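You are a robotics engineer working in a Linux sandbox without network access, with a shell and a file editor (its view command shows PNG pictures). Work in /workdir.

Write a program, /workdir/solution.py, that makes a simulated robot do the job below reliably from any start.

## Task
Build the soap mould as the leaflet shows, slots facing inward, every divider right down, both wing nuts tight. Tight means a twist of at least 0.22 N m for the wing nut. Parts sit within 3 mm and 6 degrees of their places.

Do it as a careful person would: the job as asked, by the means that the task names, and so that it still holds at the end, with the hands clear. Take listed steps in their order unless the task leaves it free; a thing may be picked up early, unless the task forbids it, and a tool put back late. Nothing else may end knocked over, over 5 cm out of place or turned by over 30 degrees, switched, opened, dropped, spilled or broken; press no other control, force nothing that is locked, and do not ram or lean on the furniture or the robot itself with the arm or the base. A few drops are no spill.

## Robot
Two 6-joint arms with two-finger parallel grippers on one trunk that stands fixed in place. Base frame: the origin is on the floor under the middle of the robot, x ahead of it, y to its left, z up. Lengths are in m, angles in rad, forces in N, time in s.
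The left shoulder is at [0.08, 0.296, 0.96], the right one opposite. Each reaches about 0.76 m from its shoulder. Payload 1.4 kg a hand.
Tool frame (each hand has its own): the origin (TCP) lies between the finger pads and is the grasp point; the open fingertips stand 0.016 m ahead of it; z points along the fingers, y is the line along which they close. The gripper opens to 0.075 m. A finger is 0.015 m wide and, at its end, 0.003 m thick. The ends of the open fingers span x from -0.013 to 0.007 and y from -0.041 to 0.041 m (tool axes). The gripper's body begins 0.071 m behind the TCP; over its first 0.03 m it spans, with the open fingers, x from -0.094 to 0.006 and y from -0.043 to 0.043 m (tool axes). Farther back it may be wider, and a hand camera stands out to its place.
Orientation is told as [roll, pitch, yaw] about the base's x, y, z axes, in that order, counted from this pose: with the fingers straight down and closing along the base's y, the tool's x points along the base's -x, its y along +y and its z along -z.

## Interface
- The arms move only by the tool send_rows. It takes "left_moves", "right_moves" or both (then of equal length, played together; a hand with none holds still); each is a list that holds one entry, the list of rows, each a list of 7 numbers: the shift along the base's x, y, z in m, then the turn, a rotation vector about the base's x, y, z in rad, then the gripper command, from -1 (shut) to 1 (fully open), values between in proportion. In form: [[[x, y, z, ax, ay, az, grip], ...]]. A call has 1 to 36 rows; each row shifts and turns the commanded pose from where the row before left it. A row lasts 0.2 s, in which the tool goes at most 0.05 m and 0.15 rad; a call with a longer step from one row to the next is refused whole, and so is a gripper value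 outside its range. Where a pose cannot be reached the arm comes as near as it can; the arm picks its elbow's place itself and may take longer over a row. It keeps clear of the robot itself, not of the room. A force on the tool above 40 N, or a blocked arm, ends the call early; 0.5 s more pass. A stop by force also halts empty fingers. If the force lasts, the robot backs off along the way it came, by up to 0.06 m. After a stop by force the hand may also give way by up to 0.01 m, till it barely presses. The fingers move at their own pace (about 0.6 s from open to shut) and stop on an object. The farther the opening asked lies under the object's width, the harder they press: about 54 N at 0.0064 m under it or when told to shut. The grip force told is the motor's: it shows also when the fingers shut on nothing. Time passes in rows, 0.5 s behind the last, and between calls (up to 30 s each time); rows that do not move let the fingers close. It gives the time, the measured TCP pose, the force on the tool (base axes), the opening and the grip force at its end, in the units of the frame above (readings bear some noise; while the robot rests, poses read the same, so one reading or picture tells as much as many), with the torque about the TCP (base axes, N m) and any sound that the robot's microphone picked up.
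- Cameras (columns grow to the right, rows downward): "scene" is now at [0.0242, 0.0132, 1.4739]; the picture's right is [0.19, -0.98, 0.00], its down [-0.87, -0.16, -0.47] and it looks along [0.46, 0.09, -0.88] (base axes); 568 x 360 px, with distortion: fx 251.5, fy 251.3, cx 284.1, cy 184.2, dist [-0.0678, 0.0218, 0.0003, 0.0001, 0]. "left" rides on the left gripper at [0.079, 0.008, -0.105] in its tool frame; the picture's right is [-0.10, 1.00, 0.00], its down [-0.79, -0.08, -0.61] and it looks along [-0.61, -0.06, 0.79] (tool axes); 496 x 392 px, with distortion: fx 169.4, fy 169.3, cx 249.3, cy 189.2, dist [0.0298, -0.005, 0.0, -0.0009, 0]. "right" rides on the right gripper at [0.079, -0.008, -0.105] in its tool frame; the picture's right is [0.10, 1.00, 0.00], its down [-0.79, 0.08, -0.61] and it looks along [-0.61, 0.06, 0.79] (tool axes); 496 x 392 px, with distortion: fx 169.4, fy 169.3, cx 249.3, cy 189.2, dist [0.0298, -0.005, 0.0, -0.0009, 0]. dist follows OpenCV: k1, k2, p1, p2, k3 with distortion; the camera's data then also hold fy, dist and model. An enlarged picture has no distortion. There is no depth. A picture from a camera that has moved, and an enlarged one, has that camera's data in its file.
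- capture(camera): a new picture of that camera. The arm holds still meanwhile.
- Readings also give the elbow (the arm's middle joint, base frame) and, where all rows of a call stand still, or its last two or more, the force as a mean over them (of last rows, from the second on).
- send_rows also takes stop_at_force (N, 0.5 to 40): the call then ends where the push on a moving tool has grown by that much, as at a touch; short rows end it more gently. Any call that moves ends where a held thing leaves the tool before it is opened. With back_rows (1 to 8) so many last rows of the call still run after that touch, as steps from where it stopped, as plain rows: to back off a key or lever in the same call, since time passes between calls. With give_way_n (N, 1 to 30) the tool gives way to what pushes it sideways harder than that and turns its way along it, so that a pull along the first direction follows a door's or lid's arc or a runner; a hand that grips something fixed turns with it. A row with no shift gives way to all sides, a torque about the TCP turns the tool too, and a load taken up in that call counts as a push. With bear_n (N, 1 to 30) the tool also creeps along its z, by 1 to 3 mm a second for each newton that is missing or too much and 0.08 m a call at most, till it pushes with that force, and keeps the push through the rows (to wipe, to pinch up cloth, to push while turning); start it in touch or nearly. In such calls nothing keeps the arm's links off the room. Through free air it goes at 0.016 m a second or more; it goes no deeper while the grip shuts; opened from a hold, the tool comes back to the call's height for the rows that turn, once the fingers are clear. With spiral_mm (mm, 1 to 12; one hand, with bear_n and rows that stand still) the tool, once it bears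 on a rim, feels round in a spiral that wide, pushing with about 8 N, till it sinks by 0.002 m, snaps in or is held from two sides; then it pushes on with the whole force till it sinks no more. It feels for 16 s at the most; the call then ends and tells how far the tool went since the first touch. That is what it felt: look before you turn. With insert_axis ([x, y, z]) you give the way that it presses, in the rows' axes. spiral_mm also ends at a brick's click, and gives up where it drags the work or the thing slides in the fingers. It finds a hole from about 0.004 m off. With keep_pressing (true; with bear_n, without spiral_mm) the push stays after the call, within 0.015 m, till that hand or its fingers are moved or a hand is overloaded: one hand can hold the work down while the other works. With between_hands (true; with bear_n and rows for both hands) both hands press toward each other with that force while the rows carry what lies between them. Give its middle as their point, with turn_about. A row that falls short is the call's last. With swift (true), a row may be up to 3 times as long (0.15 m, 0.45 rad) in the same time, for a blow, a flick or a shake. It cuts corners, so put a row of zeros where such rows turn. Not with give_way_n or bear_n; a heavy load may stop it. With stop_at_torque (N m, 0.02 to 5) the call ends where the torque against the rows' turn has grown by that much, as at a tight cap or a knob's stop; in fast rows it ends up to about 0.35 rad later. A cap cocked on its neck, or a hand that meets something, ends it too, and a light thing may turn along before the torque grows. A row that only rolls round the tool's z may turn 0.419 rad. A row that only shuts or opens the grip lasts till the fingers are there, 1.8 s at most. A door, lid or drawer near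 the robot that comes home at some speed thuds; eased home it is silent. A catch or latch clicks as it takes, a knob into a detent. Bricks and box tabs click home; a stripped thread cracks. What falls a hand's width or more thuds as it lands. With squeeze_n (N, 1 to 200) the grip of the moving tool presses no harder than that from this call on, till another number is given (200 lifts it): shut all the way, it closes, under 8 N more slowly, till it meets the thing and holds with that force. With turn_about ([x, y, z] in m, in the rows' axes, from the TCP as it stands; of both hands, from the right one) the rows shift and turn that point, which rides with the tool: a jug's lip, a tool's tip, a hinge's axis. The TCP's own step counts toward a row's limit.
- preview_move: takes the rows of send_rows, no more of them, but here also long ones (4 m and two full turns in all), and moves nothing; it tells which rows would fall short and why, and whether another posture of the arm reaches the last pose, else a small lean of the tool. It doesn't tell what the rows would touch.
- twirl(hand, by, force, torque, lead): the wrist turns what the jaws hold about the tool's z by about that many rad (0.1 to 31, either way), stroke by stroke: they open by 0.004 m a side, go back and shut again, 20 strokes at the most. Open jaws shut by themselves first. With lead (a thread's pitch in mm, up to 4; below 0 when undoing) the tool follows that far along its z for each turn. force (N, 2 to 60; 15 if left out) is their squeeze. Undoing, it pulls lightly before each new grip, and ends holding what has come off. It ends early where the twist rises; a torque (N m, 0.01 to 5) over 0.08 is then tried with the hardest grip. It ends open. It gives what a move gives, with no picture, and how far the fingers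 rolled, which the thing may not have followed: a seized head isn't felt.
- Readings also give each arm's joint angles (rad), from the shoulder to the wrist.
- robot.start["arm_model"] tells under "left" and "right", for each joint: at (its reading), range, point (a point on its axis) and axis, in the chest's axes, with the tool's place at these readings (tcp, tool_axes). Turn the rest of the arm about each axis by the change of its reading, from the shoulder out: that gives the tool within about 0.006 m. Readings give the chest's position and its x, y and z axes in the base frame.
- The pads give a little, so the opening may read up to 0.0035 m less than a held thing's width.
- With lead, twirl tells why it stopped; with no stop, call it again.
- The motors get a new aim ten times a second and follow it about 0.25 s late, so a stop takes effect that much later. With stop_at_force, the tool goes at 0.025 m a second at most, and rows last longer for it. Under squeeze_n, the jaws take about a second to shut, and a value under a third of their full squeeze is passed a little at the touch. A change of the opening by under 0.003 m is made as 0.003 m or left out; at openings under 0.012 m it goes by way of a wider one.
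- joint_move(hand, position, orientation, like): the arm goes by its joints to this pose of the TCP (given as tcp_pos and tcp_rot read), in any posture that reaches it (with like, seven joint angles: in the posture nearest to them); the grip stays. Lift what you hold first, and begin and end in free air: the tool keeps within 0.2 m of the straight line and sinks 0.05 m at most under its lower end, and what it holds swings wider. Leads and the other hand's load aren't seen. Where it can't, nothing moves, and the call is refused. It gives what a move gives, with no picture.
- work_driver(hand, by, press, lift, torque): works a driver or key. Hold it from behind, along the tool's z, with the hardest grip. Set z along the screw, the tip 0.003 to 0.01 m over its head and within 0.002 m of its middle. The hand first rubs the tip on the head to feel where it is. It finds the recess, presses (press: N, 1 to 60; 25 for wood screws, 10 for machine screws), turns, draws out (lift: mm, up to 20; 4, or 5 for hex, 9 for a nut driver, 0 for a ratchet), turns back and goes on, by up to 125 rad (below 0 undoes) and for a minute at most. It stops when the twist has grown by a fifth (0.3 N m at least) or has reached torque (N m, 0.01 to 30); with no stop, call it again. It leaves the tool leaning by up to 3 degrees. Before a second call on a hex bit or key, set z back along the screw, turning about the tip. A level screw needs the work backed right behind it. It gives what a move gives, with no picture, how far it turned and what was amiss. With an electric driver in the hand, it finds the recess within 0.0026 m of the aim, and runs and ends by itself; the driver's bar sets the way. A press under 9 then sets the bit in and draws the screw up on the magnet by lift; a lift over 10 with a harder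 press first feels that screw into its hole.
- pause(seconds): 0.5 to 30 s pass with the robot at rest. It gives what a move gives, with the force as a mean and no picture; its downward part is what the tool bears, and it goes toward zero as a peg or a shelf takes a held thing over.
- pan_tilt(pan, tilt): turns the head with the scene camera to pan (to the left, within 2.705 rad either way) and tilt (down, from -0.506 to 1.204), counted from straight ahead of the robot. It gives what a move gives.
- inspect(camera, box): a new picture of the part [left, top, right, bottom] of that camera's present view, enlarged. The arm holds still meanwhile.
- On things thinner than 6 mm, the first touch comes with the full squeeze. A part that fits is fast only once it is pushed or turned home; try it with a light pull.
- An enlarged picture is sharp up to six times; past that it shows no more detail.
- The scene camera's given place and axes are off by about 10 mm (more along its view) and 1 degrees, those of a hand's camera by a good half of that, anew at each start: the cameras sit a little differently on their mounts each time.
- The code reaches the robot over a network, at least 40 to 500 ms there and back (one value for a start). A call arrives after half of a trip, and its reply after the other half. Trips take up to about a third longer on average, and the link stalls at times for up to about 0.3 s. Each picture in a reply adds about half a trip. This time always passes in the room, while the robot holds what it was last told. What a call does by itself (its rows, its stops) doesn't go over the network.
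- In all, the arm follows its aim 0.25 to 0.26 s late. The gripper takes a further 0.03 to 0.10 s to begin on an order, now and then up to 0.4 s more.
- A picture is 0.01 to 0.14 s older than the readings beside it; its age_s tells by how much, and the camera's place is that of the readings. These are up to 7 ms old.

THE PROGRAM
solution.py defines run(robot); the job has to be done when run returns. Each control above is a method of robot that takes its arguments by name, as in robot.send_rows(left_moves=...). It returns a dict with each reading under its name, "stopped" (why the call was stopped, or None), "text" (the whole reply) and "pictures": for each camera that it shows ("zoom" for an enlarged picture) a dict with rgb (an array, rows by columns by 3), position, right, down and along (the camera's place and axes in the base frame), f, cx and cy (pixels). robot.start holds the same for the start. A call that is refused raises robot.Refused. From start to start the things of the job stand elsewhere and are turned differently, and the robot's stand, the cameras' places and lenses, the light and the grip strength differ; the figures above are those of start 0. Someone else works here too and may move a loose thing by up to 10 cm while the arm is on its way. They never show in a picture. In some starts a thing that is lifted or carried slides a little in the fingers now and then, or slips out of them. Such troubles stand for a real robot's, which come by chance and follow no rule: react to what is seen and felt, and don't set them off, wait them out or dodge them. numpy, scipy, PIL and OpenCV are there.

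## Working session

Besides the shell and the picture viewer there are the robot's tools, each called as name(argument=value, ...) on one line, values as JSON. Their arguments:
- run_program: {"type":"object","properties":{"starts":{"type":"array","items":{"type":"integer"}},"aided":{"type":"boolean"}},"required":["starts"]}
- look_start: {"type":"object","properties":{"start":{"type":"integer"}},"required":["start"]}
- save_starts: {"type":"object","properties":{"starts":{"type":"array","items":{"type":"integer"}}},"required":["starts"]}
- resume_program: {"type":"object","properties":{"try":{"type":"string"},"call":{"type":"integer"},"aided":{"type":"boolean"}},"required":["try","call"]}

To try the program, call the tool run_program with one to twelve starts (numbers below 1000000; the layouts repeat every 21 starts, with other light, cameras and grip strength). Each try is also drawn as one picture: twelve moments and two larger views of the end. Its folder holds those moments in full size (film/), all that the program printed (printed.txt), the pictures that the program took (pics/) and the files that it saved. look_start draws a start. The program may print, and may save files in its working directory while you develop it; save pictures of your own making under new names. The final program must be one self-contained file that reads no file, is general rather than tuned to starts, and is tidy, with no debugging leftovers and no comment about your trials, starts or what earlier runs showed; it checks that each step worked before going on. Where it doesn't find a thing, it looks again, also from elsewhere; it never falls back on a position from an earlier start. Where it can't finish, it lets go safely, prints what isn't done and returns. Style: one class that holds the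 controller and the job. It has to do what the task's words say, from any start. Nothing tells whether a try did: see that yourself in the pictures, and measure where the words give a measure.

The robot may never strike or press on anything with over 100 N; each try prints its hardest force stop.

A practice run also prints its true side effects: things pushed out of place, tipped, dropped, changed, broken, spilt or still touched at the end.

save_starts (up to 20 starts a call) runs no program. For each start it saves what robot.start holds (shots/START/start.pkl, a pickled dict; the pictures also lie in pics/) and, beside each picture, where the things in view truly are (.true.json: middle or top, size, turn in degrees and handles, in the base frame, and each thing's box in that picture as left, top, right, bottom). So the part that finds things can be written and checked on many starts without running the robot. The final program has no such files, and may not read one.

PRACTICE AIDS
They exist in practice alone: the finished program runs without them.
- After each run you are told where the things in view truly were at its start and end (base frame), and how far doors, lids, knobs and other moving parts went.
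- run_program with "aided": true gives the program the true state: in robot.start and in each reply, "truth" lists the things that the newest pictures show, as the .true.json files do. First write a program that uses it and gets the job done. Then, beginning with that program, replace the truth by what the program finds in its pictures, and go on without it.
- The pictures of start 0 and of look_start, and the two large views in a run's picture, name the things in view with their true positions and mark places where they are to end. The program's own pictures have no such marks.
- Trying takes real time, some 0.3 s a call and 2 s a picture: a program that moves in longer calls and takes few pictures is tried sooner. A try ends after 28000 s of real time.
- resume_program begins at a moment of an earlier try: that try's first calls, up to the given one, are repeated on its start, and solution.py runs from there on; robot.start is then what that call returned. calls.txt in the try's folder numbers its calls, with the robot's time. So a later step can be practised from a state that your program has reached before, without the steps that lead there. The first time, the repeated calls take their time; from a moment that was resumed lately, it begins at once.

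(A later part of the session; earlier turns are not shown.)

```bash
cd /workdir && grep -n "#" solution.py | cut -c1-140; grep -niE "start [0-9]|trial|earlier run|practice|debug|todo" solution.py; grep -n "^class \|^def run" solution.py; sed -n '/# ---.* the job/,$p' solution.py
```

```text
28:# ------------------------------------------------------------------ poses
94:# ------------------------------------------------------------------ shapes
195:# ------------------------------------------------------------------ arms
283:# ------------------------------------------------------------------ pictures
492:# ------------------------------------------------------------------ the hand and the parts (sizes in mm)
606:    for way, end in product(BOTH, BOTH):  # by its edges, where it has fallen over, with room for the other hand
618:    for grasp in kind.grasps:  # the camera should see the end of the part that lies under it
631:# ------------------------------------------------------------------ finding things on the table
803:    steps = 10 if len(group) > 1 and first.pose[2, 3] else 45  # a group that was seen before keeps its heading
826:# ------------------------------------------------------------------ the job
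865:    # -------------------------------------------------------------- moving
1022:            if arm.astray:  # after a stop, only this tells the commanded pose again
1029:    # -------------------------------------------------------------- looking
1337:    # -------------------------------------------------------------- planning
1374:        if part.on is self.block:  # the block turns along, so these turns must not add up
1377:        if part.shape is NUT:  # the jaws stay level on a nut that has rolled
1461:    # -------------------------------------------------------------- handling
1515:        if abs(part.held[1, 2]) > 0.7:  # held by its edges, it may have any roll
1626:    # -------------------------------------------------------------- shifting things along the table
1758:    # -------------------------------------------------------------- fitting the parts
1894:    # -------------------------------------------------------------- the wing nuts
2054:    # -------------------------------------------------------------- the whole job
1303:            trial = [Record(**vars(member) | dict(pose=guess @ place)) for member, place in zip(group, layout)]
1304:            results.append(self.match(arm, [view], trial, (margin / 2, 8 * margin), narrowing(spread * view.f)))
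852:class MouldBuilder:
2119:def run(robot):
# ------------------------------------------------------------------ the job

SHIVER = np.array([0.5, 1.1, -0.8, 0.7, -0.65, -0.7]) * DEG
FOLDED = np.array([0, -0.2, 0.3, 1.35, 0, 0])
STRETCHED = np.array([0, 0.45, -0.45, 1.35, 0, 0])
CARRY = np.array([0, 0.1, 0.05, 1.35, 0, 0])
MOST_SAG = 0.014
WIDE_OPEN = 0.075
RELEASE = 0.01
FEELING = (0, 2 * MM, 0, 3 * MM, 3 * MM, 4 * MM, 0, 5 * MM, 5 * MM)
SPIRAL = np.array([np.sin(k * np.pi / 24) * np.array([np.cos(k), np.sin(k)]) for k in range(24)])
ROUND_WINGS, ROUND_BOSS = 0.052, 0.022
TIGHT = 0.22
THREAD, PITCH = 7 * MM, 1.25 * MM
STARTED = THREAD + 4.5 * MM
BY_THE_WINGS = 7.0
PATIENCE = 7
CLEAR_LEAD = 18
STROKE = np.linspace(np.pi / 2, -np.pi / 2, 13)
SLOPS = np.array(list(product((0, -10, 10, -20, 20, -35, 35, -50, 50), (0, -7, 7, -15, 15, -25, 25, -35, 35))))
TIP_ENDS = np.array([(-4.7 * MM, 0, 16 * MM, 1), (7 * MM, 0, 16 * MM, 1)])
IN_THE_AIR = np.array([level(*values) @ pose(axes=turn([0, slope * DEG, 0])) for slope, *values in product(
    (0, 57, -57), (0.38, 0.45, 0.52), (-0.18, -0.09, 0, 0.09, 0.18), (0.92, 0.99), np.arange(12) * 30 * DEG)])
ASIDE = 0.69


class MouldBuilder:
    """Controls both arms and builds the mould."""

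    def __init__(self, robot):
        self.robot = robot
        self.parts = []
        self.reserved = False
        self.failed = []
        self.trails = {shape.name: False for shape in LOOSE}
        self.block_shift, self.block_yaw = 0.0, None
        self.arms = [self.make_arm(side) for side in ("left", "right")]
        self.note(robot.start)

    # -------------------------------------------------------------- moving

    def make_arm(self, side):
        start = self.robot.start
        chain = make_chain(start["arm_model"][side], np.array(start["chest position"]))
        tool = self.read_pose(start, side)
        angles = inverse(chain, tool)[0]
        outward = np.sign(chain.points[0, 1]) * np.eye(6)[0]
        view = make_view(start["pictures"][side], TABLE_GREEN)
        return Record(side=side, outward=outward, chain=chain, angles=angles, aim=angles, sag=np.zeros(6),
                      offsets=np.zeros(6), fix=np.eye(4), doubt=STEADY, opening=WIDE_OPEN, load=None,
                      resting=False, astray=False, mount=inv(tool) @ view.stated, table=view.table,
                      lens=Record(f=view.f, centre=view.centre, size=view.size))

    @staticmethod
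    def read_pose(reply, side):
        axes = Rotation.from_euler("xyz", reply[side + "_tcp_rot"]).as_matrix() @ FINGERS_DOWN
        return pose(reply[side + "_tcp_pos"], axes)

    def note(self, reply):
        """Takes in the readings of a reply."""
        self.reply = reply
        for arm in self.arms:
            arm.angles = inverse(arm.chain, self.read_pose(reply, arm.side))[0]
            arm.width = reply[arm.side + "_gripper_width"]
            arm.force, arm.torque = (np.array(reply[arm.side + key]) for key in ("_ft_force", "_torque"))

    @staticmethod
    def posture(arm):
        """The joint angles as they truly are."""
        return arm.angles + arm.offsets

    def tool(self, arm):
        return arm.fix @ forward(arm.chain, self.posture(arm))

    @staticmethod
    def solve(arm, tools):
        return inverse(arm.chain, inv(arm.fix) @ tools)

    def send(self, arm, aims, **options):
        """Sends one row for each commanded posture. Returns why the robot stopped early, if it did."""
        for first in range(0, len(aims), 36):
            batch = np.vstack([arm.aim, aims[first:first + 36]])
            tools = forward(arm.chain, batch)
            rows = np.c_[gap(tools[:-1], tools[1:]), np.full(len(batch) - 1, 2 * arm.opening / WIDE_OPEN - 1)]
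            self.note(self.robot.send_rows(**{arm.side + "_moves": [rows.tolist()]}, **options))
            arm.resting = False
            stopped = self.reply["stopped"] or ("out of reach" if "out of reach" in self.reply["text"] else None)
            arm.aim, arm.astray = (arm.angles, True) if stopped else (batch[-1], arm.astray)
            if arm.load and arm.width < arm.grasped - 2 * MM:
                raise Setback(f"the {arm.load.shape.name} slipped out of the jaws")
            if stopped:
                return stopped
        return None

    def glide(self, arm, postures, pace=1.0, shiver=0.0, **options):
        """Moves through true postures. A shiver, which dies away at the end, keeps the joints from sticking."""
        pace = min(pace, 0.6) if shiver else pace
        path = spaced(arm.chain, np.vstack([arm.aim + arm.offsets - arm.sag, postures]), 0.04 * pace, 0.12 * pace)
        if shiver:
            path = np.vstack([path, [path[-1]] * 4])
            left = np.arange(len(path))[::-1]
            path += np.outer((-1) ** left * (left / 4).clip(0, 1), shiver * SHIVER)
        return self.send(arm, path - arm.offsets + arm.sag, **options)

    def slide(self, arm, *goals, **options):
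        """Moves the tool along straight lines through the given poses."""
        tools = [arm.fix @ forward(arm.chain, arm.aim + arm.offsets - arm.sag)]
        for goal in goals:
            start, step = tools[-1], gap(tools[-1], goal)
            count = 1 + int(max(norm(step[:3]) / 0.015, norm(step[3:]) / 0.1))
            tools += [moved(start, *np.split(step * (k + 1) / count, 2)) for k in range(count)]
        return self.glide(arm, self.solve(arm, np.array(tools[1:]))[0], **options)

    def settle(self, arm, goal, within=1.2 * MM, tries=3, pace=0.4):
        """Moves to a pose in free air and corrects until the tool is there. Returns by how much it still misses.

        What a joint lacks is its sag.
        """
        wanted = self.solve(arm, goal)[0]
        for _ in range(tries):
            self.slide(arm, goal, pace=pace, shiver=1)
            miss = distance(self.tool(arm), goal)
            sag = arm.sag + np.clip(miss / (6 * MM), 0.5, 0.8) * (wanted - self.posture(arm))
            arm.sag = sag / max(1, distance(*forward(arm.chain, np.array([wanted, wanted + sag]))) / MOST_SAG)
            if miss < within:
                break
        return miss

    def grip(self, arm, opening, **options):
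        arm.opening = opening
        self.send(arm, arm.aim[None], **options)

    def other(self, arm):
        return self.arms[arm is self.arms[0]]

    @staticmethod
    def hand(tool, opening, load=None):
        """The shapes and poses of a hand and its load."""
        return [(jaws(round(opening / MM)), tool), (WRIST, tool)] + ([(load.shape, tool @ load.held)] if load else [])

    def things(self, *left_out):
        """The shapes and poses of what stands on the table."""
        loads = [arm.load for arm in self.arms if arm.load]
        return [(part.shape, part.pose) for part in self.parts if part not in loads and part not in left_out]

    @staticmethod
    def room(members, things, enough=0.03):
        """How far some shapes stay from others, from the table and from the walls, up to a bound."""
        least = enough
        for shape, frame in members:
            corners = apply(frame, shape.corners)
            height = corners[:, 2].min() - TABLE
            least = min(least, height + (0.012 if shape is not WRIST and height > -1 * MM else 0),
                        ASIDE - np.abs(corners[:, 1]).max())
            for thing in things:
                least = clearance(shape, frame, *thing, least) if least > 0 else least
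        return least

    def bulges(self, arm, goal):
        """How far the way to a posture may swing outward, the best first: a nut is carried round the open cells."""
        def cells_passed(bulge):
            way = np.linspace(self.posture(arm), goal, 25)
            way += np.outer(np.interp(range(25), (0, 4, 20, 24), (0, bulge, bulge, 0)), STRETCHED - CARRY)
            track = apply(inv(self.base.pose), forward(arm.chain, way)[:, :3, 3])
            return (np.abs(track[:, :2]) < 0.08).all(1).sum()

        return sorted((0, 0.5, 0.9, 1.3, 1.7), key=cells_passed) if arm.load and arm.load.shape is NUT else [0]

    def travel(self, arm, goal, alone=True):
        """Moves to a posture, swinging as far up on the way as it takes to keep clear of everything."""
        other = self.other(arm)
        if alone and not other.load:
            self.rest(other)
        things = self.things() + self.hand(self.tool(other), other.width, other.load)
        start, arm.fix, arm.doubt, arm.sag = self.posture(arm), np.eye(4), STEADY, np.zeros(6)
        bones = skeleton(other.chain, self.posture(other))

        def room_at(posture):
            tool = forward(arm.chain, posture)
            return min(self.room(self.hand(tool, arm.opening, arm.load), things), inverse(arm.chain, tool)[1] + 0.025,
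                       elbow_room(skeleton(arm.chain, posture), bones) + 0.025)

        needed, ways = np.clip(0.8 * min(room_at(start), room_at(goal)), 0.004, 0.025), []
        for bulge, shares in product(self.bulges(arm, goal), sorted(product((0, 0.15, 0.4, 1), repeat=2), key=sum)):
            vias = [end + share * (CARRY - end) * (0, 1, 1, 1, 1, 0) for end, share in zip((start, goal), shares)]
            vias[1:1] = np.linspace(*vias, 7)[[1, 5]] + bulge * (STRETCHED - CARRY)
            path = spaced(arm.chain, np.array([start, *vias, goal]), 0.025, 0.15)
            ways.append((sum(max(0, needed - room_at(posture)) ** 2 for posture in path), [*vias, goal]))
            if not ways[-1][0]:
                break
        if stopped := self.glide(arm, min(ways, key=lambda way: way[0])[1], pace=0.7 if arm.load else 1):
            raise Setback(f"the {arm.side} arm was stopped on its way ({stopped})")

    def rest(self, arm):
        if not arm.resting:
            self.travel(arm, FOLDED + 25 * DEG * arm.outward, alone=False)
            if arm.astray:  # after a stop, only this tells the commanded pose again
                tool = forward(arm.chain, arm.aim)
                orientation = Rotation.from_matrix(tool[:3, :3] @ FINGERS_DOWN).as_euler("xyz")
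                self.note(self.robot.joint_move(hand=arm.side, like=list(self.reply[arm.side + "_joint angles"]),
                                                position=tool[:3, 3].tolist(), orientation=orientation.tolist()))
            arm.resting, arm.astray = True, False

    # -------------------------------------------------------------- looking

    def camera(self, arm):
        return self.tool(arm) @ arm.mount

    def picture(self, arm, points=None, rim=12):
        """A view through the hand's camera, enlarged to the given points (camera's frame) if there are any."""
        if points is None:
            picture = self.robot.capture(camera=arm.side)["pictures"][arm.side]
        else:
            size = arm.lens.size
            pixels = project(arm.lens, points).clip(0, size)
            half = size / 2 * ((np.ptp(pixels, axis=0) + 2 * rim) / size).max().clip(1 / 6, 1)
            middle = ((pixels.min(0) + pixels.max(0)) / 2).clip(half, size - half)
            corners = np.r_[middle - half, middle + half].round().astype(int).tolist()
            picture = self.robot.inspect(camera=arm.side, box=corners)["pictures"]["zoom"]
        view = make_view(picture, arm.table)
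        arm.table = 0.85 * arm.table + 0.15 * view.table
        return view

    def vantages(self, arm, point, away, heading=0.0, slant=0.0):
        """Postures that have a point in the free part of the picture, the nearest to the wishes first.

        The heading is counted from the way in which the arm reaches for the point.
        """
        radial = np.arctan2(*(point - arm.chain.points[0])[1::-1])
        grid = np.meshgrid(np.arange(-9, 10) * 15 * DEG, np.arange(8) * 9 * DEG, (1, 1.25, 1.55, 1.9), (0, -0.5, 0.5))
        turns, slants, ranges, sways = (values.ravel() for values in grid)
        axes = turn(np.outer(radial + turns + sways, UP)) @ turn(np.outer(16 * DEG - slants, (0, 1, 0))) @ FINGERS_DOWN
        sight = np.c_[np.sin(slants) * np.cos(radial + turns), np.sin(slants) * np.sin(radial + turns), -np.cos(slants)]
        eyes = point - away * ranges[:, None] * sight
        postures, room = self.solve(arm, pose(eyes - axes @ arm.mount[:3, 3], axes))
        order = np.argsort(np.abs(turns - heading) + np.abs(slants - slant) + 2 * np.log(ranges) + 2 * np.abs(sways))
        return np.vstack([postures[order[room[order] > 0.1]], FOLDED])

    def shoot(self, arm):
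        """A wide view with its arm and that arm's joint readings."""
        return Record(arm=arm, angles=arm.angles, view=self.picture(arm))

    def survey(self):
        """Takes shots of the whole table with both hands."""
        shots = []
        for arm in self.arms:
            self.rest(arm)
        for arm in self.arms:
< truncated lines 275-1022 >
...oubt):
            raise Setback("the base is no longer in its place")

    def height_over(self, arm, part, seat):
        """How far the part's higher end is from being right down, as an arm sees it or the other one feels it."""
        frame, other = self.side_view(arm, part), self.other(arm)
        if frame is None and not other.load:
            return np.inf
        frame = inv(self.base.pose @ seat) @ (self.tool(other) @ part.held if other.load else frame)
        return frame[2, 3] + abs(frame[2, 0]) * part.shape.high[0]

    def line_up(self, arm, seat):
        """Brings the load over its seat, which is a pose in the base's frame."""
        self.travel(arm, inverse(arm.chain, self.over_seat(arm, seat, max(arm.load.shape.drop + 0.025, 0.05)))[0])
        self.check_load(arm)
        self.sight_seat(arm, seat, (6 * MM, 2 * DEG))

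    def feel_in(self, arm, seat, rim, radius):
        """Sets the load lightly on a rim at a height over its seat, and circles there so that it drops in."""
        self.settle(arm, self.over_seat(arm, seat, rim + 0.005))
        self.sight_seat(arm, seat, (2 * MM, 0.7 * DEG))
        self.settle(arm, self.over_seat(arm, seat, rim + 0.0015), within=0.9 * MM)
        circling = [self.over_seat(arm, seat, rim - 0.004, radius * spot) for spot in SPIRAL[:None if radius else 1]]
        self.slide(arm, *circling, self.over_seat(arm, seat, rim - 0.009), pace=0.05, shiver=1)

    def lower(self, arm, seat, depth, more_tools=()):
        """Lowers the load into its seat, watched by the other hand, until it is less than a depth over it."""
        part, rim, other = arm.load, arm.load.shape.drop, self.other(arm)
        self.line_up(arm, seat)
        part.haunt = None if part.shape is NUT else (self.base, seat)
        tools = [self.over_seat(arm, seat, height) for height in (0, 0.04, 0.09)]
        self.watch(other, part, self.base.pose @ seat, [*tools, *more_tools])
        self.side_view(other, part)
        for radius in FEELING:
            self.feel_in(arm, seat, rim, radius)
            height = self.height_over(other, part, seat)
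            if height < rim - 2.2 * MM:
                self.slide(arm, self.over_seat(arm, seat, depth - 0.011), pace=0.12, shiver=1, stop_at_force=15)
                height = self.height_over(other, part, seat)
            if height < depth:
                return
            rim = min(height, part.shape.drop)
        raise Setback(f"the {part.shape.name} would not go in")

    def insert(self, arm, seat):
        """Puts the load into its seat, lets go, and makes sure that it is right down."""
        part, other = arm.load, self.other(arm)
        self.lower(arm, seat, 3.3 * MM)
        self.let_go(arm)
        part.pose, part.on = self.base.pose @ seat, self.base
        if self.height_over(other, part, seat) > 1.8 * MM:
            self.rest(other)
            self.watch(arm, part, part.pose, [self.tool(other)])
            if (height := self.height_over(arm, part, seat)) > 2 * MM:
                part.pose = raised(part.pose, min(height, 0.005))
                raise Setback(f"the {part.shape.name} did not stay right down")

    def free_seats(self, part):
        placed = [inv(self.base.pose) @ other.pose for other in self.group(self.base)
                  if other.shape is part.shape and other is not part]
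        return [seat for seat in part.shape.seats if all(norm((seat - frame)[:2, 3]) > 0.025 for frame in placed)]

    def fit_in(self, part):
        """Puts a part into one of the free seats."""
        seats = self.free_seats(part)
        if part.shape not in WALLS:
            seats += [seat @ HALF_TURN for seat in seats]
        while self.block_shift and self.group(part) == [self.block, part]:
            self.move_block(-np.clip(self.block_shift, -0.05, 0.05))
        plan = self.fetch(part, self.base.pose @ np.array(seats))
        self.insert(plan.arm, seats[plan.index])
        part.done = True

    # -------------------------------------------------------------- the wing nuts

    def turning(self, seat, height, yaws, tool=TURNING[0].tool):
        """The tool's poses on a nut at a height over its seat, for each of some yaws."""
        return self.base.pose @ seat @ pose(UP * height, turn(np.outer(yaws, UP))) @ tool

    def stands(self, seats):
        """For each arm and nut's seat: the effort of a stroke, the arm, and the seat turned to face that arm."""
        for arm, seat in product(self.arms, seats):
            x, y, _ = seat[:3, 3] - apply(inv(self.base.pose), arm.chain.points[0])
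            facing = level(*seat[:3, 3], np.arctan2(y, x))
            yield self.effort(arm, self.turning(facing, 0, STROKE), 0.02).max(), arm, facing

    def heading(self, seat, frame):
        """The yaw of a pose against a seat."""
        return yaw_of(inv(self.base.pose @ seat) @ frame)

    def leave_nut(self, arm, part, seat, opening):
        """Opens the jaws round a nut that is on its stud."""
        yaw = self.heading(seat, self.tool(arm) @ part.held)
        self.release(arm, opening)
        part.pose = self.base.pose @ seat @ level(0, 0, part.thread + 1 * MM, yaw)

    def start_nut(self, part):
        """Stands a nut up and slips it on a free stud. It stays in the jaws if they have it by its boss."""
        for _ in range(5):
            self.make_sure(part)
            if part.pose[2, 2] > 0.7:
                break
            self.set_aside(part)
        else:
            raise Setback("the wing nut would not stand up")
        goals = list(product(self.stands(self.free_seats(part)), range(0, 360, 30)))
        extra = np.full((2, len(goals), len(NUT.grasps)), BY_THE_WINGS)
        extra[..., -len(TURNING):] = np.inf
        for k, ((effort, arm, _), yaw) in enumerate(goals):
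            extra[self.arms.index(arm), k, -len(TURNING):] = effort / 2 if yaw % 180 == 90 else np.inf
        seats = np.array([stand[2] @ level(0, 0, 0, yaw * DEG) for stand, yaw in goals])
        plan = self.fetch(part, self.base.pose @ seats, extra)
        arm, seat = plan.arm, goals[plan.index][0][2]
        if plan.grasp.width == TURNING[0].width:
            part.held = part.held @ level(0, 0, 0, np.pi * (part.held[0, 0] > 0))
            self.lower(arm, seat @ level(0, 0, 0, STROKE[0]), STARTED, self.turning(seat, 0.01, STROKE[::3]))
            part.pose, part.on, part.thread = self.tool(arm) @ part.held, self.base, THREAD
        else:
            self.lower(arm, seats[plan.index], STARTED)
            part.on, part.thread = self.base, THREAD
            self.leave_nut(arm, part, seat, arm.width + RELEASE)
            self.withdraw(arm)

    def swivel(self, arm, seat, height, yaw):
        """Turns the open jaws round a stud to a yaw."""
        now = self.heading(seat, self.tool(arm) @ inv(TURNING[0].tool))
        self.slide(arm, *self.turning(seat, height, np.linspace(now, yaw, 9)))

    def feel_bar(self, arm, seat):
        """Sets the open fingertips on the bar beside a stud. That tells their height better than any picture does."""
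        along = wrap(-yaw_of(seat), np.pi)
        touching = self.turning(seat, -2.5 * MM, [along])[0]
        self.swivel(arm, seat, 0.01, along)
        self.settle(arm, raised(touching, 0.005))
        self.slide(arm, raised(touching, -0.009), pace=0.1, shiver=0.7)
        arm.fix, arm.doubt = raised(arm.fix, (touching - self.tool(arm))[2, 3]), STEADY / 1000
        self.slide(arm, raised(touching, 0.012), pace=0.4)

    def take_nut(self, arm, part, seat):
        """Turns the open jaws back round a nut on its stud and shuts them on it."""
        def yaw():
            return wrap(self.heading(seat, part.pose) - 15 * DEG, np.pi) + 15 * DEG

        if arm.doubt is STEADY:
            self.feel_bar(arm, seat)
        self.swivel(arm, seat, part.thread + 0.009, yaw())
        for spin in (0, 12, -24, 36, -48, 72, -96, 120, -144):
            part.pose = part.pose @ level(0, 0, 0, spin * DEG)
            if self.look(arm, part, apply(part.pose, box(*[-0.02, 0.02] * 3)), doubt=(2.5 * MM, 1 * DEG)):
                break
        else:
            raise Setback("the wing nut is not on its stud")
        if abs(spin) > 12:
            self.swivel(arm, seat, part.thread + 0.009, yaw())
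        arm.opening = ROUND_BOSS
        if self.settle(arm, self.turning(seat, max(part.thread - 1 * MM, 2 * MM), [yaw()])[0], tries=6) > 2.5 * MM:
            raise Setback("the jaws did not get round the wing nut")
        self.grip(arm, 0, squeeze_n=200)
        if abs(arm.width - TURNING[0].width + 1 * MM) > 2.2 * MM:
            raise Setback("the jaws did not shut on the wing nut")
        part.held = inv(self.tool(arm)) @ self.base.pose @ seat @ level(0, 0, part.thread, yaw())
        arm.load, arm.grasped = part, arm.width

    def twist(self, arm):
        """The mean torque against a clockwise turn, with the hand at rest."""
        readings = []
        for _ in range(3):
            self.send(arm, [arm.aim] * 2)
            readings.append(arm.torque[2])
        return np.mean(readings)

    def stroke(self, arm, seat, idle):
        """Turns the held nut by up to half a turn. Says whether it is tight; idle collects the free torques."""
        part = arm.load

        def yaw():
            return self.heading(seat, self.tool(arm) @ part.held)

        tool, first = inv(part.held), yaw()
        height = max(part.thread - 2 * MM, TURNING[0].tool[2, 3] - tool[2, 3] + 1 * MM)
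        stopped = self.slide(arm, *self.turning(seat, height, np.linspace(first, STROKE[-1], 13)[1:], tool),
                             pace=0.7 if part.thread > 2 * MM else 0.25, stop_at_torque=0.15)
        part.thread = max(0, part.thread - PITCH * (first - yaw()) / (2 * np.pi))
        if not stopped:
            idle.append(arm.torque[2])
            return False
        steps = np.arange(yaw(), STROKE[-1], -8 * DEG) - 8 * DEG
        return self.tighten(arm, [self.turning(seat, height, [step], tool)[0] for step in steps], np.median(idle))

    def tighten(self, arm, tools, friction):
        """Turns the held nut on, pose by pose, until it is well over tight. Says whether it got there.

        The more the mould turns along on the table, the harder the hand bears down on it.
        """
        start, spun = yaw_of(self.base.pose), 0
        for tool in tools:
            self.slide(arm, raised(tool, -min(4 + 3 * spun / DEG, 14) * MM), pace=0.2)
            twist = self.twist(arm) - np.clip(friction, 0.04, 0.15)
            if twist > TIGHT - 0.05:
                self.look(arm, self.base, doubt=(5 * MM, 4 * DEG))
                spun = abs(wrap(yaw_of(self.base.pose) - start))
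            if twist > TIGHT + (0.12 if spun < 15 * DEG else 0.03):
                return True
        return False

    def fasten(self, part):
        """Screws a nut down in strokes of half a turn until it is tight. Its thread is how far it has yet to go."""
        if not part.on:
            self.start_nut(part)
        seat = min(NUT.seats, key=lambda each: norm((self.base.pose @ each - part.pose)[:3, 3]))
        _, arm, seat = min(self.stands([seat]), key=lambda stand: (not stand[1].load, stand[0]))
        if arm.load:
            self.rest(self.other(arm))
        else:
            arm.opening = ROUND_WINGS
            self.travel(arm, inverse(arm.chain, self.turning(seat, 0.06, STROKE[:1])[0])[0])
            if not self.look(arm, self.base, doubt=(6 * MM, 2 * DEG)):
                raise Setback("the base is no longer in its place")
            self.settle(arm, self.turning(seat, 0.02, STROKE[:1])[0], within=2 * MM)
            self.look(arm, self.base, doubt=(3 * MM, 1 * DEG))
        idle = [0.08]
        for _ in range(24):
            if not arm.load:
                self.take_nut(arm, part, seat)
            tight = self.stroke(arm, seat, idle)
            self.leave_nut(arm, part, seat, ROUND_WINGS)
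            if tight and part.thread > THREAD / 2:
                raise Setback("the wing nut has stuck high on its stud")
            if tight:
                part.done = True
                return self.withdraw(arm)
        raise Setback("the wing nut would not go tight")

    # -------------------------------------------------------------- the whole job

    def free_hands(self):
        """Empties both hands and folds the arms. A part that is still well held is set down first."""
        for arm in self.arms:
            if arm.load and (arm.load.on or arm.width < arm.grasped - 2 * MM):
                self.drop_load(arm)
            if self.tool(arm)[2, 3] < TABLE + 0.12:
                if not arm.load:
                    self.release(arm, min(arm.width + RELEASE, WIDE_OPEN))
                self.withdraw(arm)
        for arm in self.arms:
            if arm.load:
                self.lay_down(arm)
        for arm in self.arms:
            self.rest(arm)

    def recover(self):
        """Finds out anew where everything is."""
        self.free_hands()
        for part in self.parts:
            part.lost = part.shape is not LEAFLET
        self.search_table(self.survey())
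        if self.base.done and not any(part.shape is BAR for part in self.group(self.base)):
            self.base.done = norm(apply(self.base.pose - self.workplace, BASE.corners), axis=1).max() < 0.04

    def work(self):
        """Goes through the leaflet's steps from wherever the job stands."""
        if self.parts:
            self.recover()
        else:
            self.take_stock()
        if not self.base.done:
            self.bring_base()
        for shape in LOOSE:
            while left := [part for part in self.parts if part.shape is shape and not part.done]:
                part = max(left, key=lambda each: (each.on is self.base, not each.on,
                                                   norm(self.nearer_arm(each)[1]) * (1 if each.on else -1)))
                (self.fasten if shape is NUT else self.fit_in)(part)

    def build(self):
        """Works until the job is done, or until several setbacks in a row have brought it no further."""
        progress = []
        while len(progress) < PATIENCE or max(progress[1 - PATIENCE:]) > max(progress[:1 - PATIENCE]):
            try:
                self.work()
                break
            except Exception as trouble:
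                print(f"Setback: {trouble}.")
                progress.append(sum(part.done for part in self.parts))
        self.finish()

    def finish(self):
        """Lets go of everything, and tells how the job stands."""
        for _ in range(3):
            with suppress(Exception):
                self.free_hands()
                break
        left = [part.shape.name for part in self.parts if part.shape in LOOSE and not part.done]
        if left or not self.parts:
            print(f"Not done: {', '.join(left) or 'the whole mould'}.")
        else:
            print("The mould is built.")


def run(robot):
    MouldBuilder(robot).build()
```

```bash
cd /workdir && sed -n 1463,1500p solution.py; for s in 85 92 125; do echo "== $s"; grep -n "capture" runs/056_start$s/calls.txt | awk '{printf "%s(%s) ", $1,$2}' | sed 's/[0-9]*://g'; echo; done
```

```text
    def approach(self, arm, part, tool, opening, sink=0.0):
        """Brings the open jaws round a part, to a tool pose in its frame, looking twice on the way down."""
        arm.opening = opening
        self.travel(arm, inverse(arm.chain, raised(part.pose @ tool, 0.055))[0])
        tip = apply(part.pose @ tool, (0, 0, 0.016))
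        over = min(apply(part.pose, part.shape.corners)[:, 2].max() - tip[2] + 0.008, 0.065)
        for _ in range(2):
            if part.on or part.shape in (BASE, NUT):
                there = self.look(arm, part, doubt=(6 * MM, 2 * DEG))
            else:
                there = self.choose(arm, part, look_alikes(part.shape, [part.pose], [0], part.shape.slides), 0.012)
            if there:
                self.settle(arm, raised(part.pose @ tool, over), within=2 * MM)
                if self.look(arm, part, doubt=(2 * MM, 1 * DEG)) or part.held is not None:
                    break
        else:
            raise Setback(f"the {part.shape.name} is no longer in its place")
        self.settle(arm, part.pose @ tool, within=1.5 * MM, tries=2)
        if sink:
            self.slide(arm, raised(part.pose @ tool, -sink), pace=0.1, shiver=0.7)
        miss = gap(self.tool(arm), part.pose @ tool)
        if norm(miss[:3]) > 6 * MM + sink:
            raise Setback(f"the jaws did not get round the {part.shape.name}")

    def pick(self, plan, part):
        """Takes a part up from where it lies, or out of the other hand."""
        arm, grasp, other = plan.arm, plan.grasp, self.other(plan.arm)
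        self.failed.append(part.pose @ plan.approach)
        self.approach(arm, part, plan.approach, plan.opening, grasp.sink)
        self.grip(arm, 0, squeeze_n=grasp.squeeze)
        if abs(arm.width - grasp.width + 1 * MM) > 2.8 * MM:
            raise Setback(f"the jaws did not shut on the {part.shape.name}")
        self.failed.pop()
        miss = gap(np.eye(4), inv(self.tool(arm)) @ part.pose @ plan.approach) * (1, 0, 1, 0, 1, 0)
        if part.on is self.block:
            twist = about(self.tool(arm)[:3, 3], UP * turn_of(plan.approach @ inv(grasp.tool)))
            for member in self.group(part):
                member.pose = twist @ member.pose
== 85
4(6.3) 6(8.5) 8(10.7) 10(12.6) 12(14.8) 14(17.1) 16(19.1) 18(21.2) 20(23.4) 22(25.4) 24(27.5) 26(29.9) 29(36.6) 33(41.3) 36(44.4) 39(48.0) 42(51.7) 45(54.7) 50(64.5) 54(69.2) 58(72.2) 61(76.0) 64(79.7) 67(82.7) 562(925.0) 564(927.1) 566(929.2) 568(931.2) 570(933.4) 572(935.7) 574(937.6) 576(939.8) 578(942.0) 580(943.9) 582(946.1) 584(948.5) 622(1006.7) 624(1008.9) 626(1011.2) 628(1013.2) 630(1015.3) 632(1017.7) 634(1019.6) 636(1021.8) 638(1024.0) 640(1025.9) 642(1028.1) 644(1030.4) 
== 92
4(5.8) 6(7.9) 8(10.0) 10(11.8) 12(13.9) 14(16.2) 16(18.3) 18(20.4) 20(22.4) 22(24.3) 24(26.4) 26(28.7) 29(34.6) 33(39.1) 36(42.2) 39(45.8) 42(49.6) 45(52.8) 50(63.0) 54(67.6) 57(70.6) 60(74.2) 63(77.8) 66(80.5) 650(1038.1) 652(1040.1) 654(1042.2) 656(1044.1) 658(1046.1) 660(1048.4) 662(1050.3) 664(1052.3) 666(1054.4) 668(1056.3) 670(1058.3) 672(1060.6) 
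== 125
4(5.4) 6(7.6) 8(9.8) 10(11.8) 12(14.1) 14(16.5) 16(18.5) 18(20.7) 20(23.0) 22(25.0) 24(27.2) 26(29.8) 29(37.3) 33(42.5) 36(45.9) 39(49.7) 42(53.6) 45(56.9) 50(67.2) 54(72.0) 57(76.0) 60(79.2) 63(83.1) 66(86.4) 112(179.7) 114(181.9) 116(184.2) 118(186.3) 120(188.5) 122(191.2) 124(193.2) 126(195.4) 128(197.6) 130(199.6) 132(201.8) 134(204.2) 
```

View /workdir/runs/056_start85/film.png

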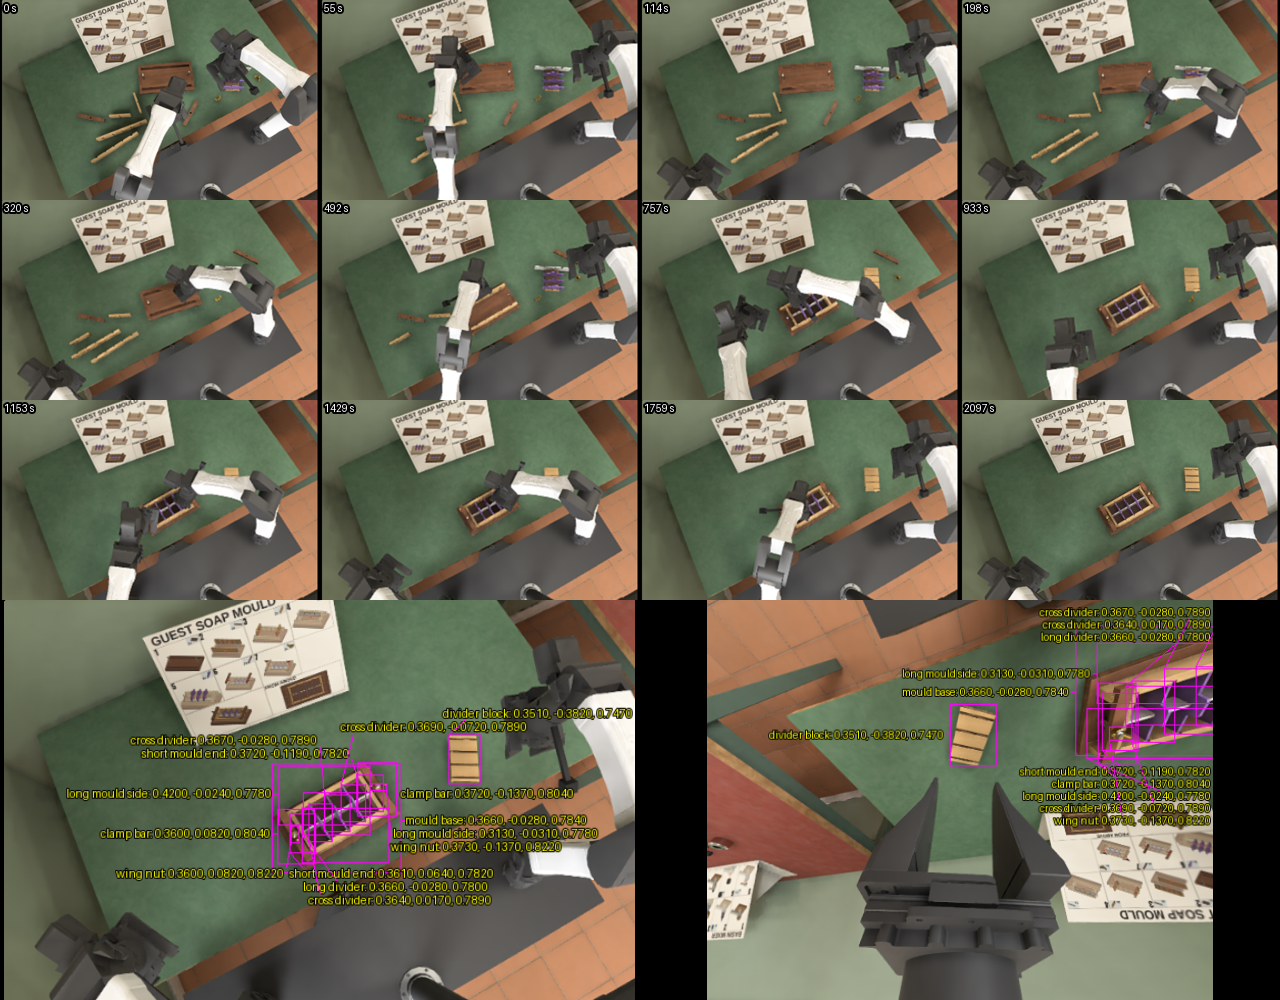

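View /workdir/runs/056_start125/film.png

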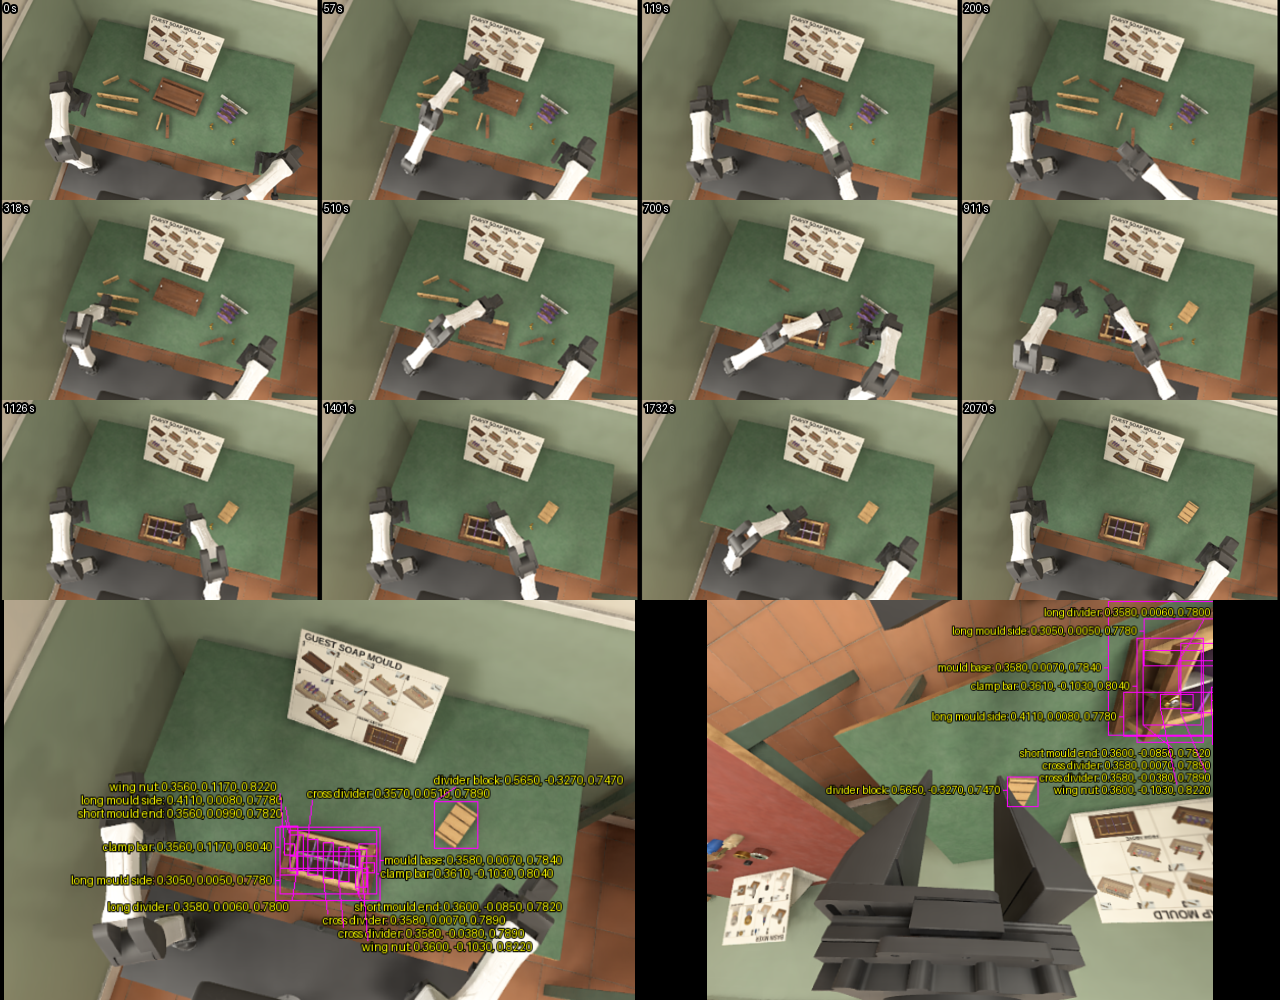

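View /workdir/runs/056_start92/film.png

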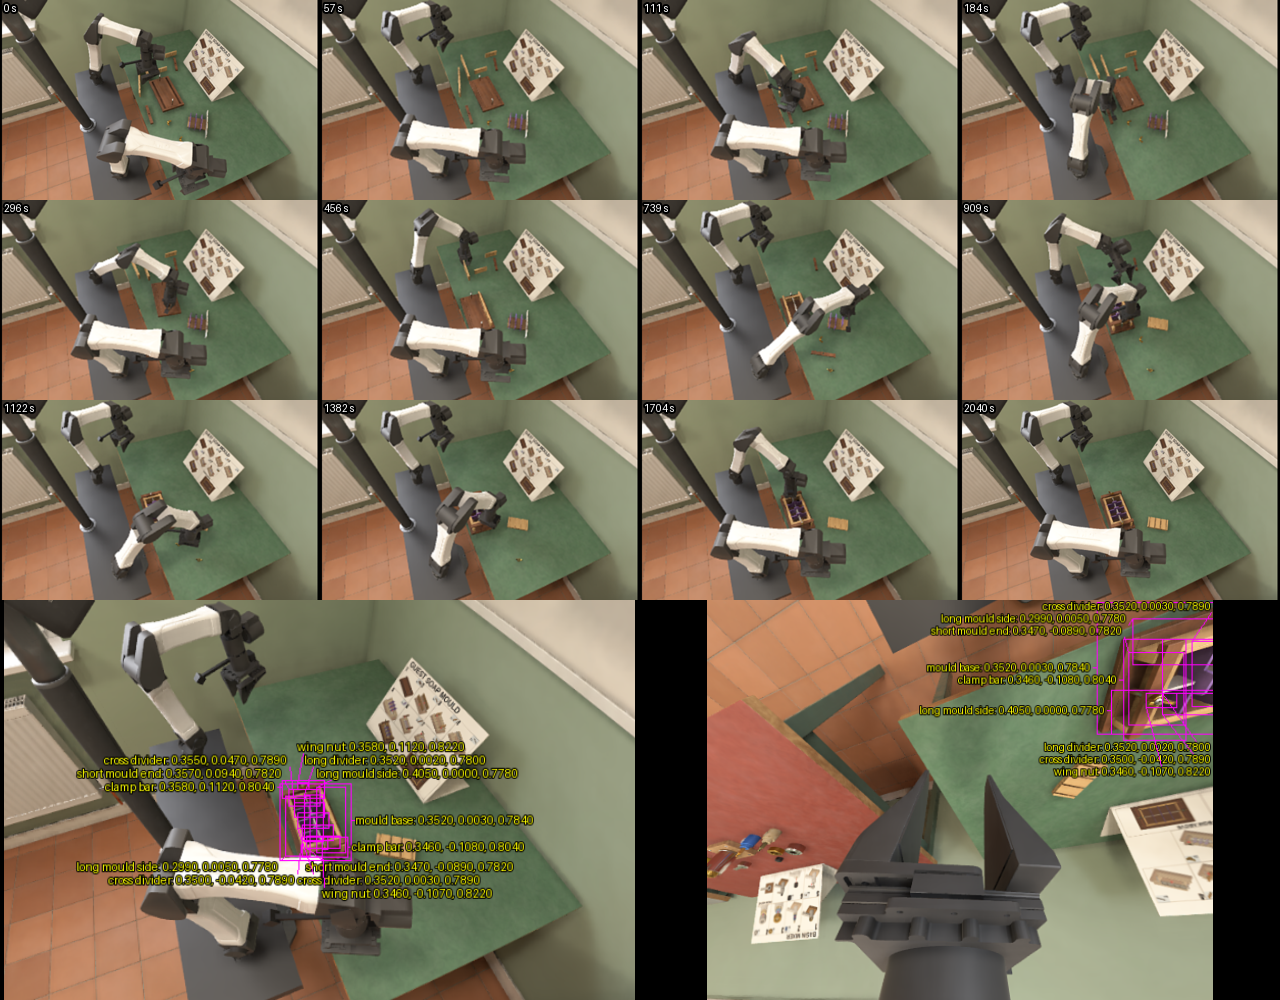

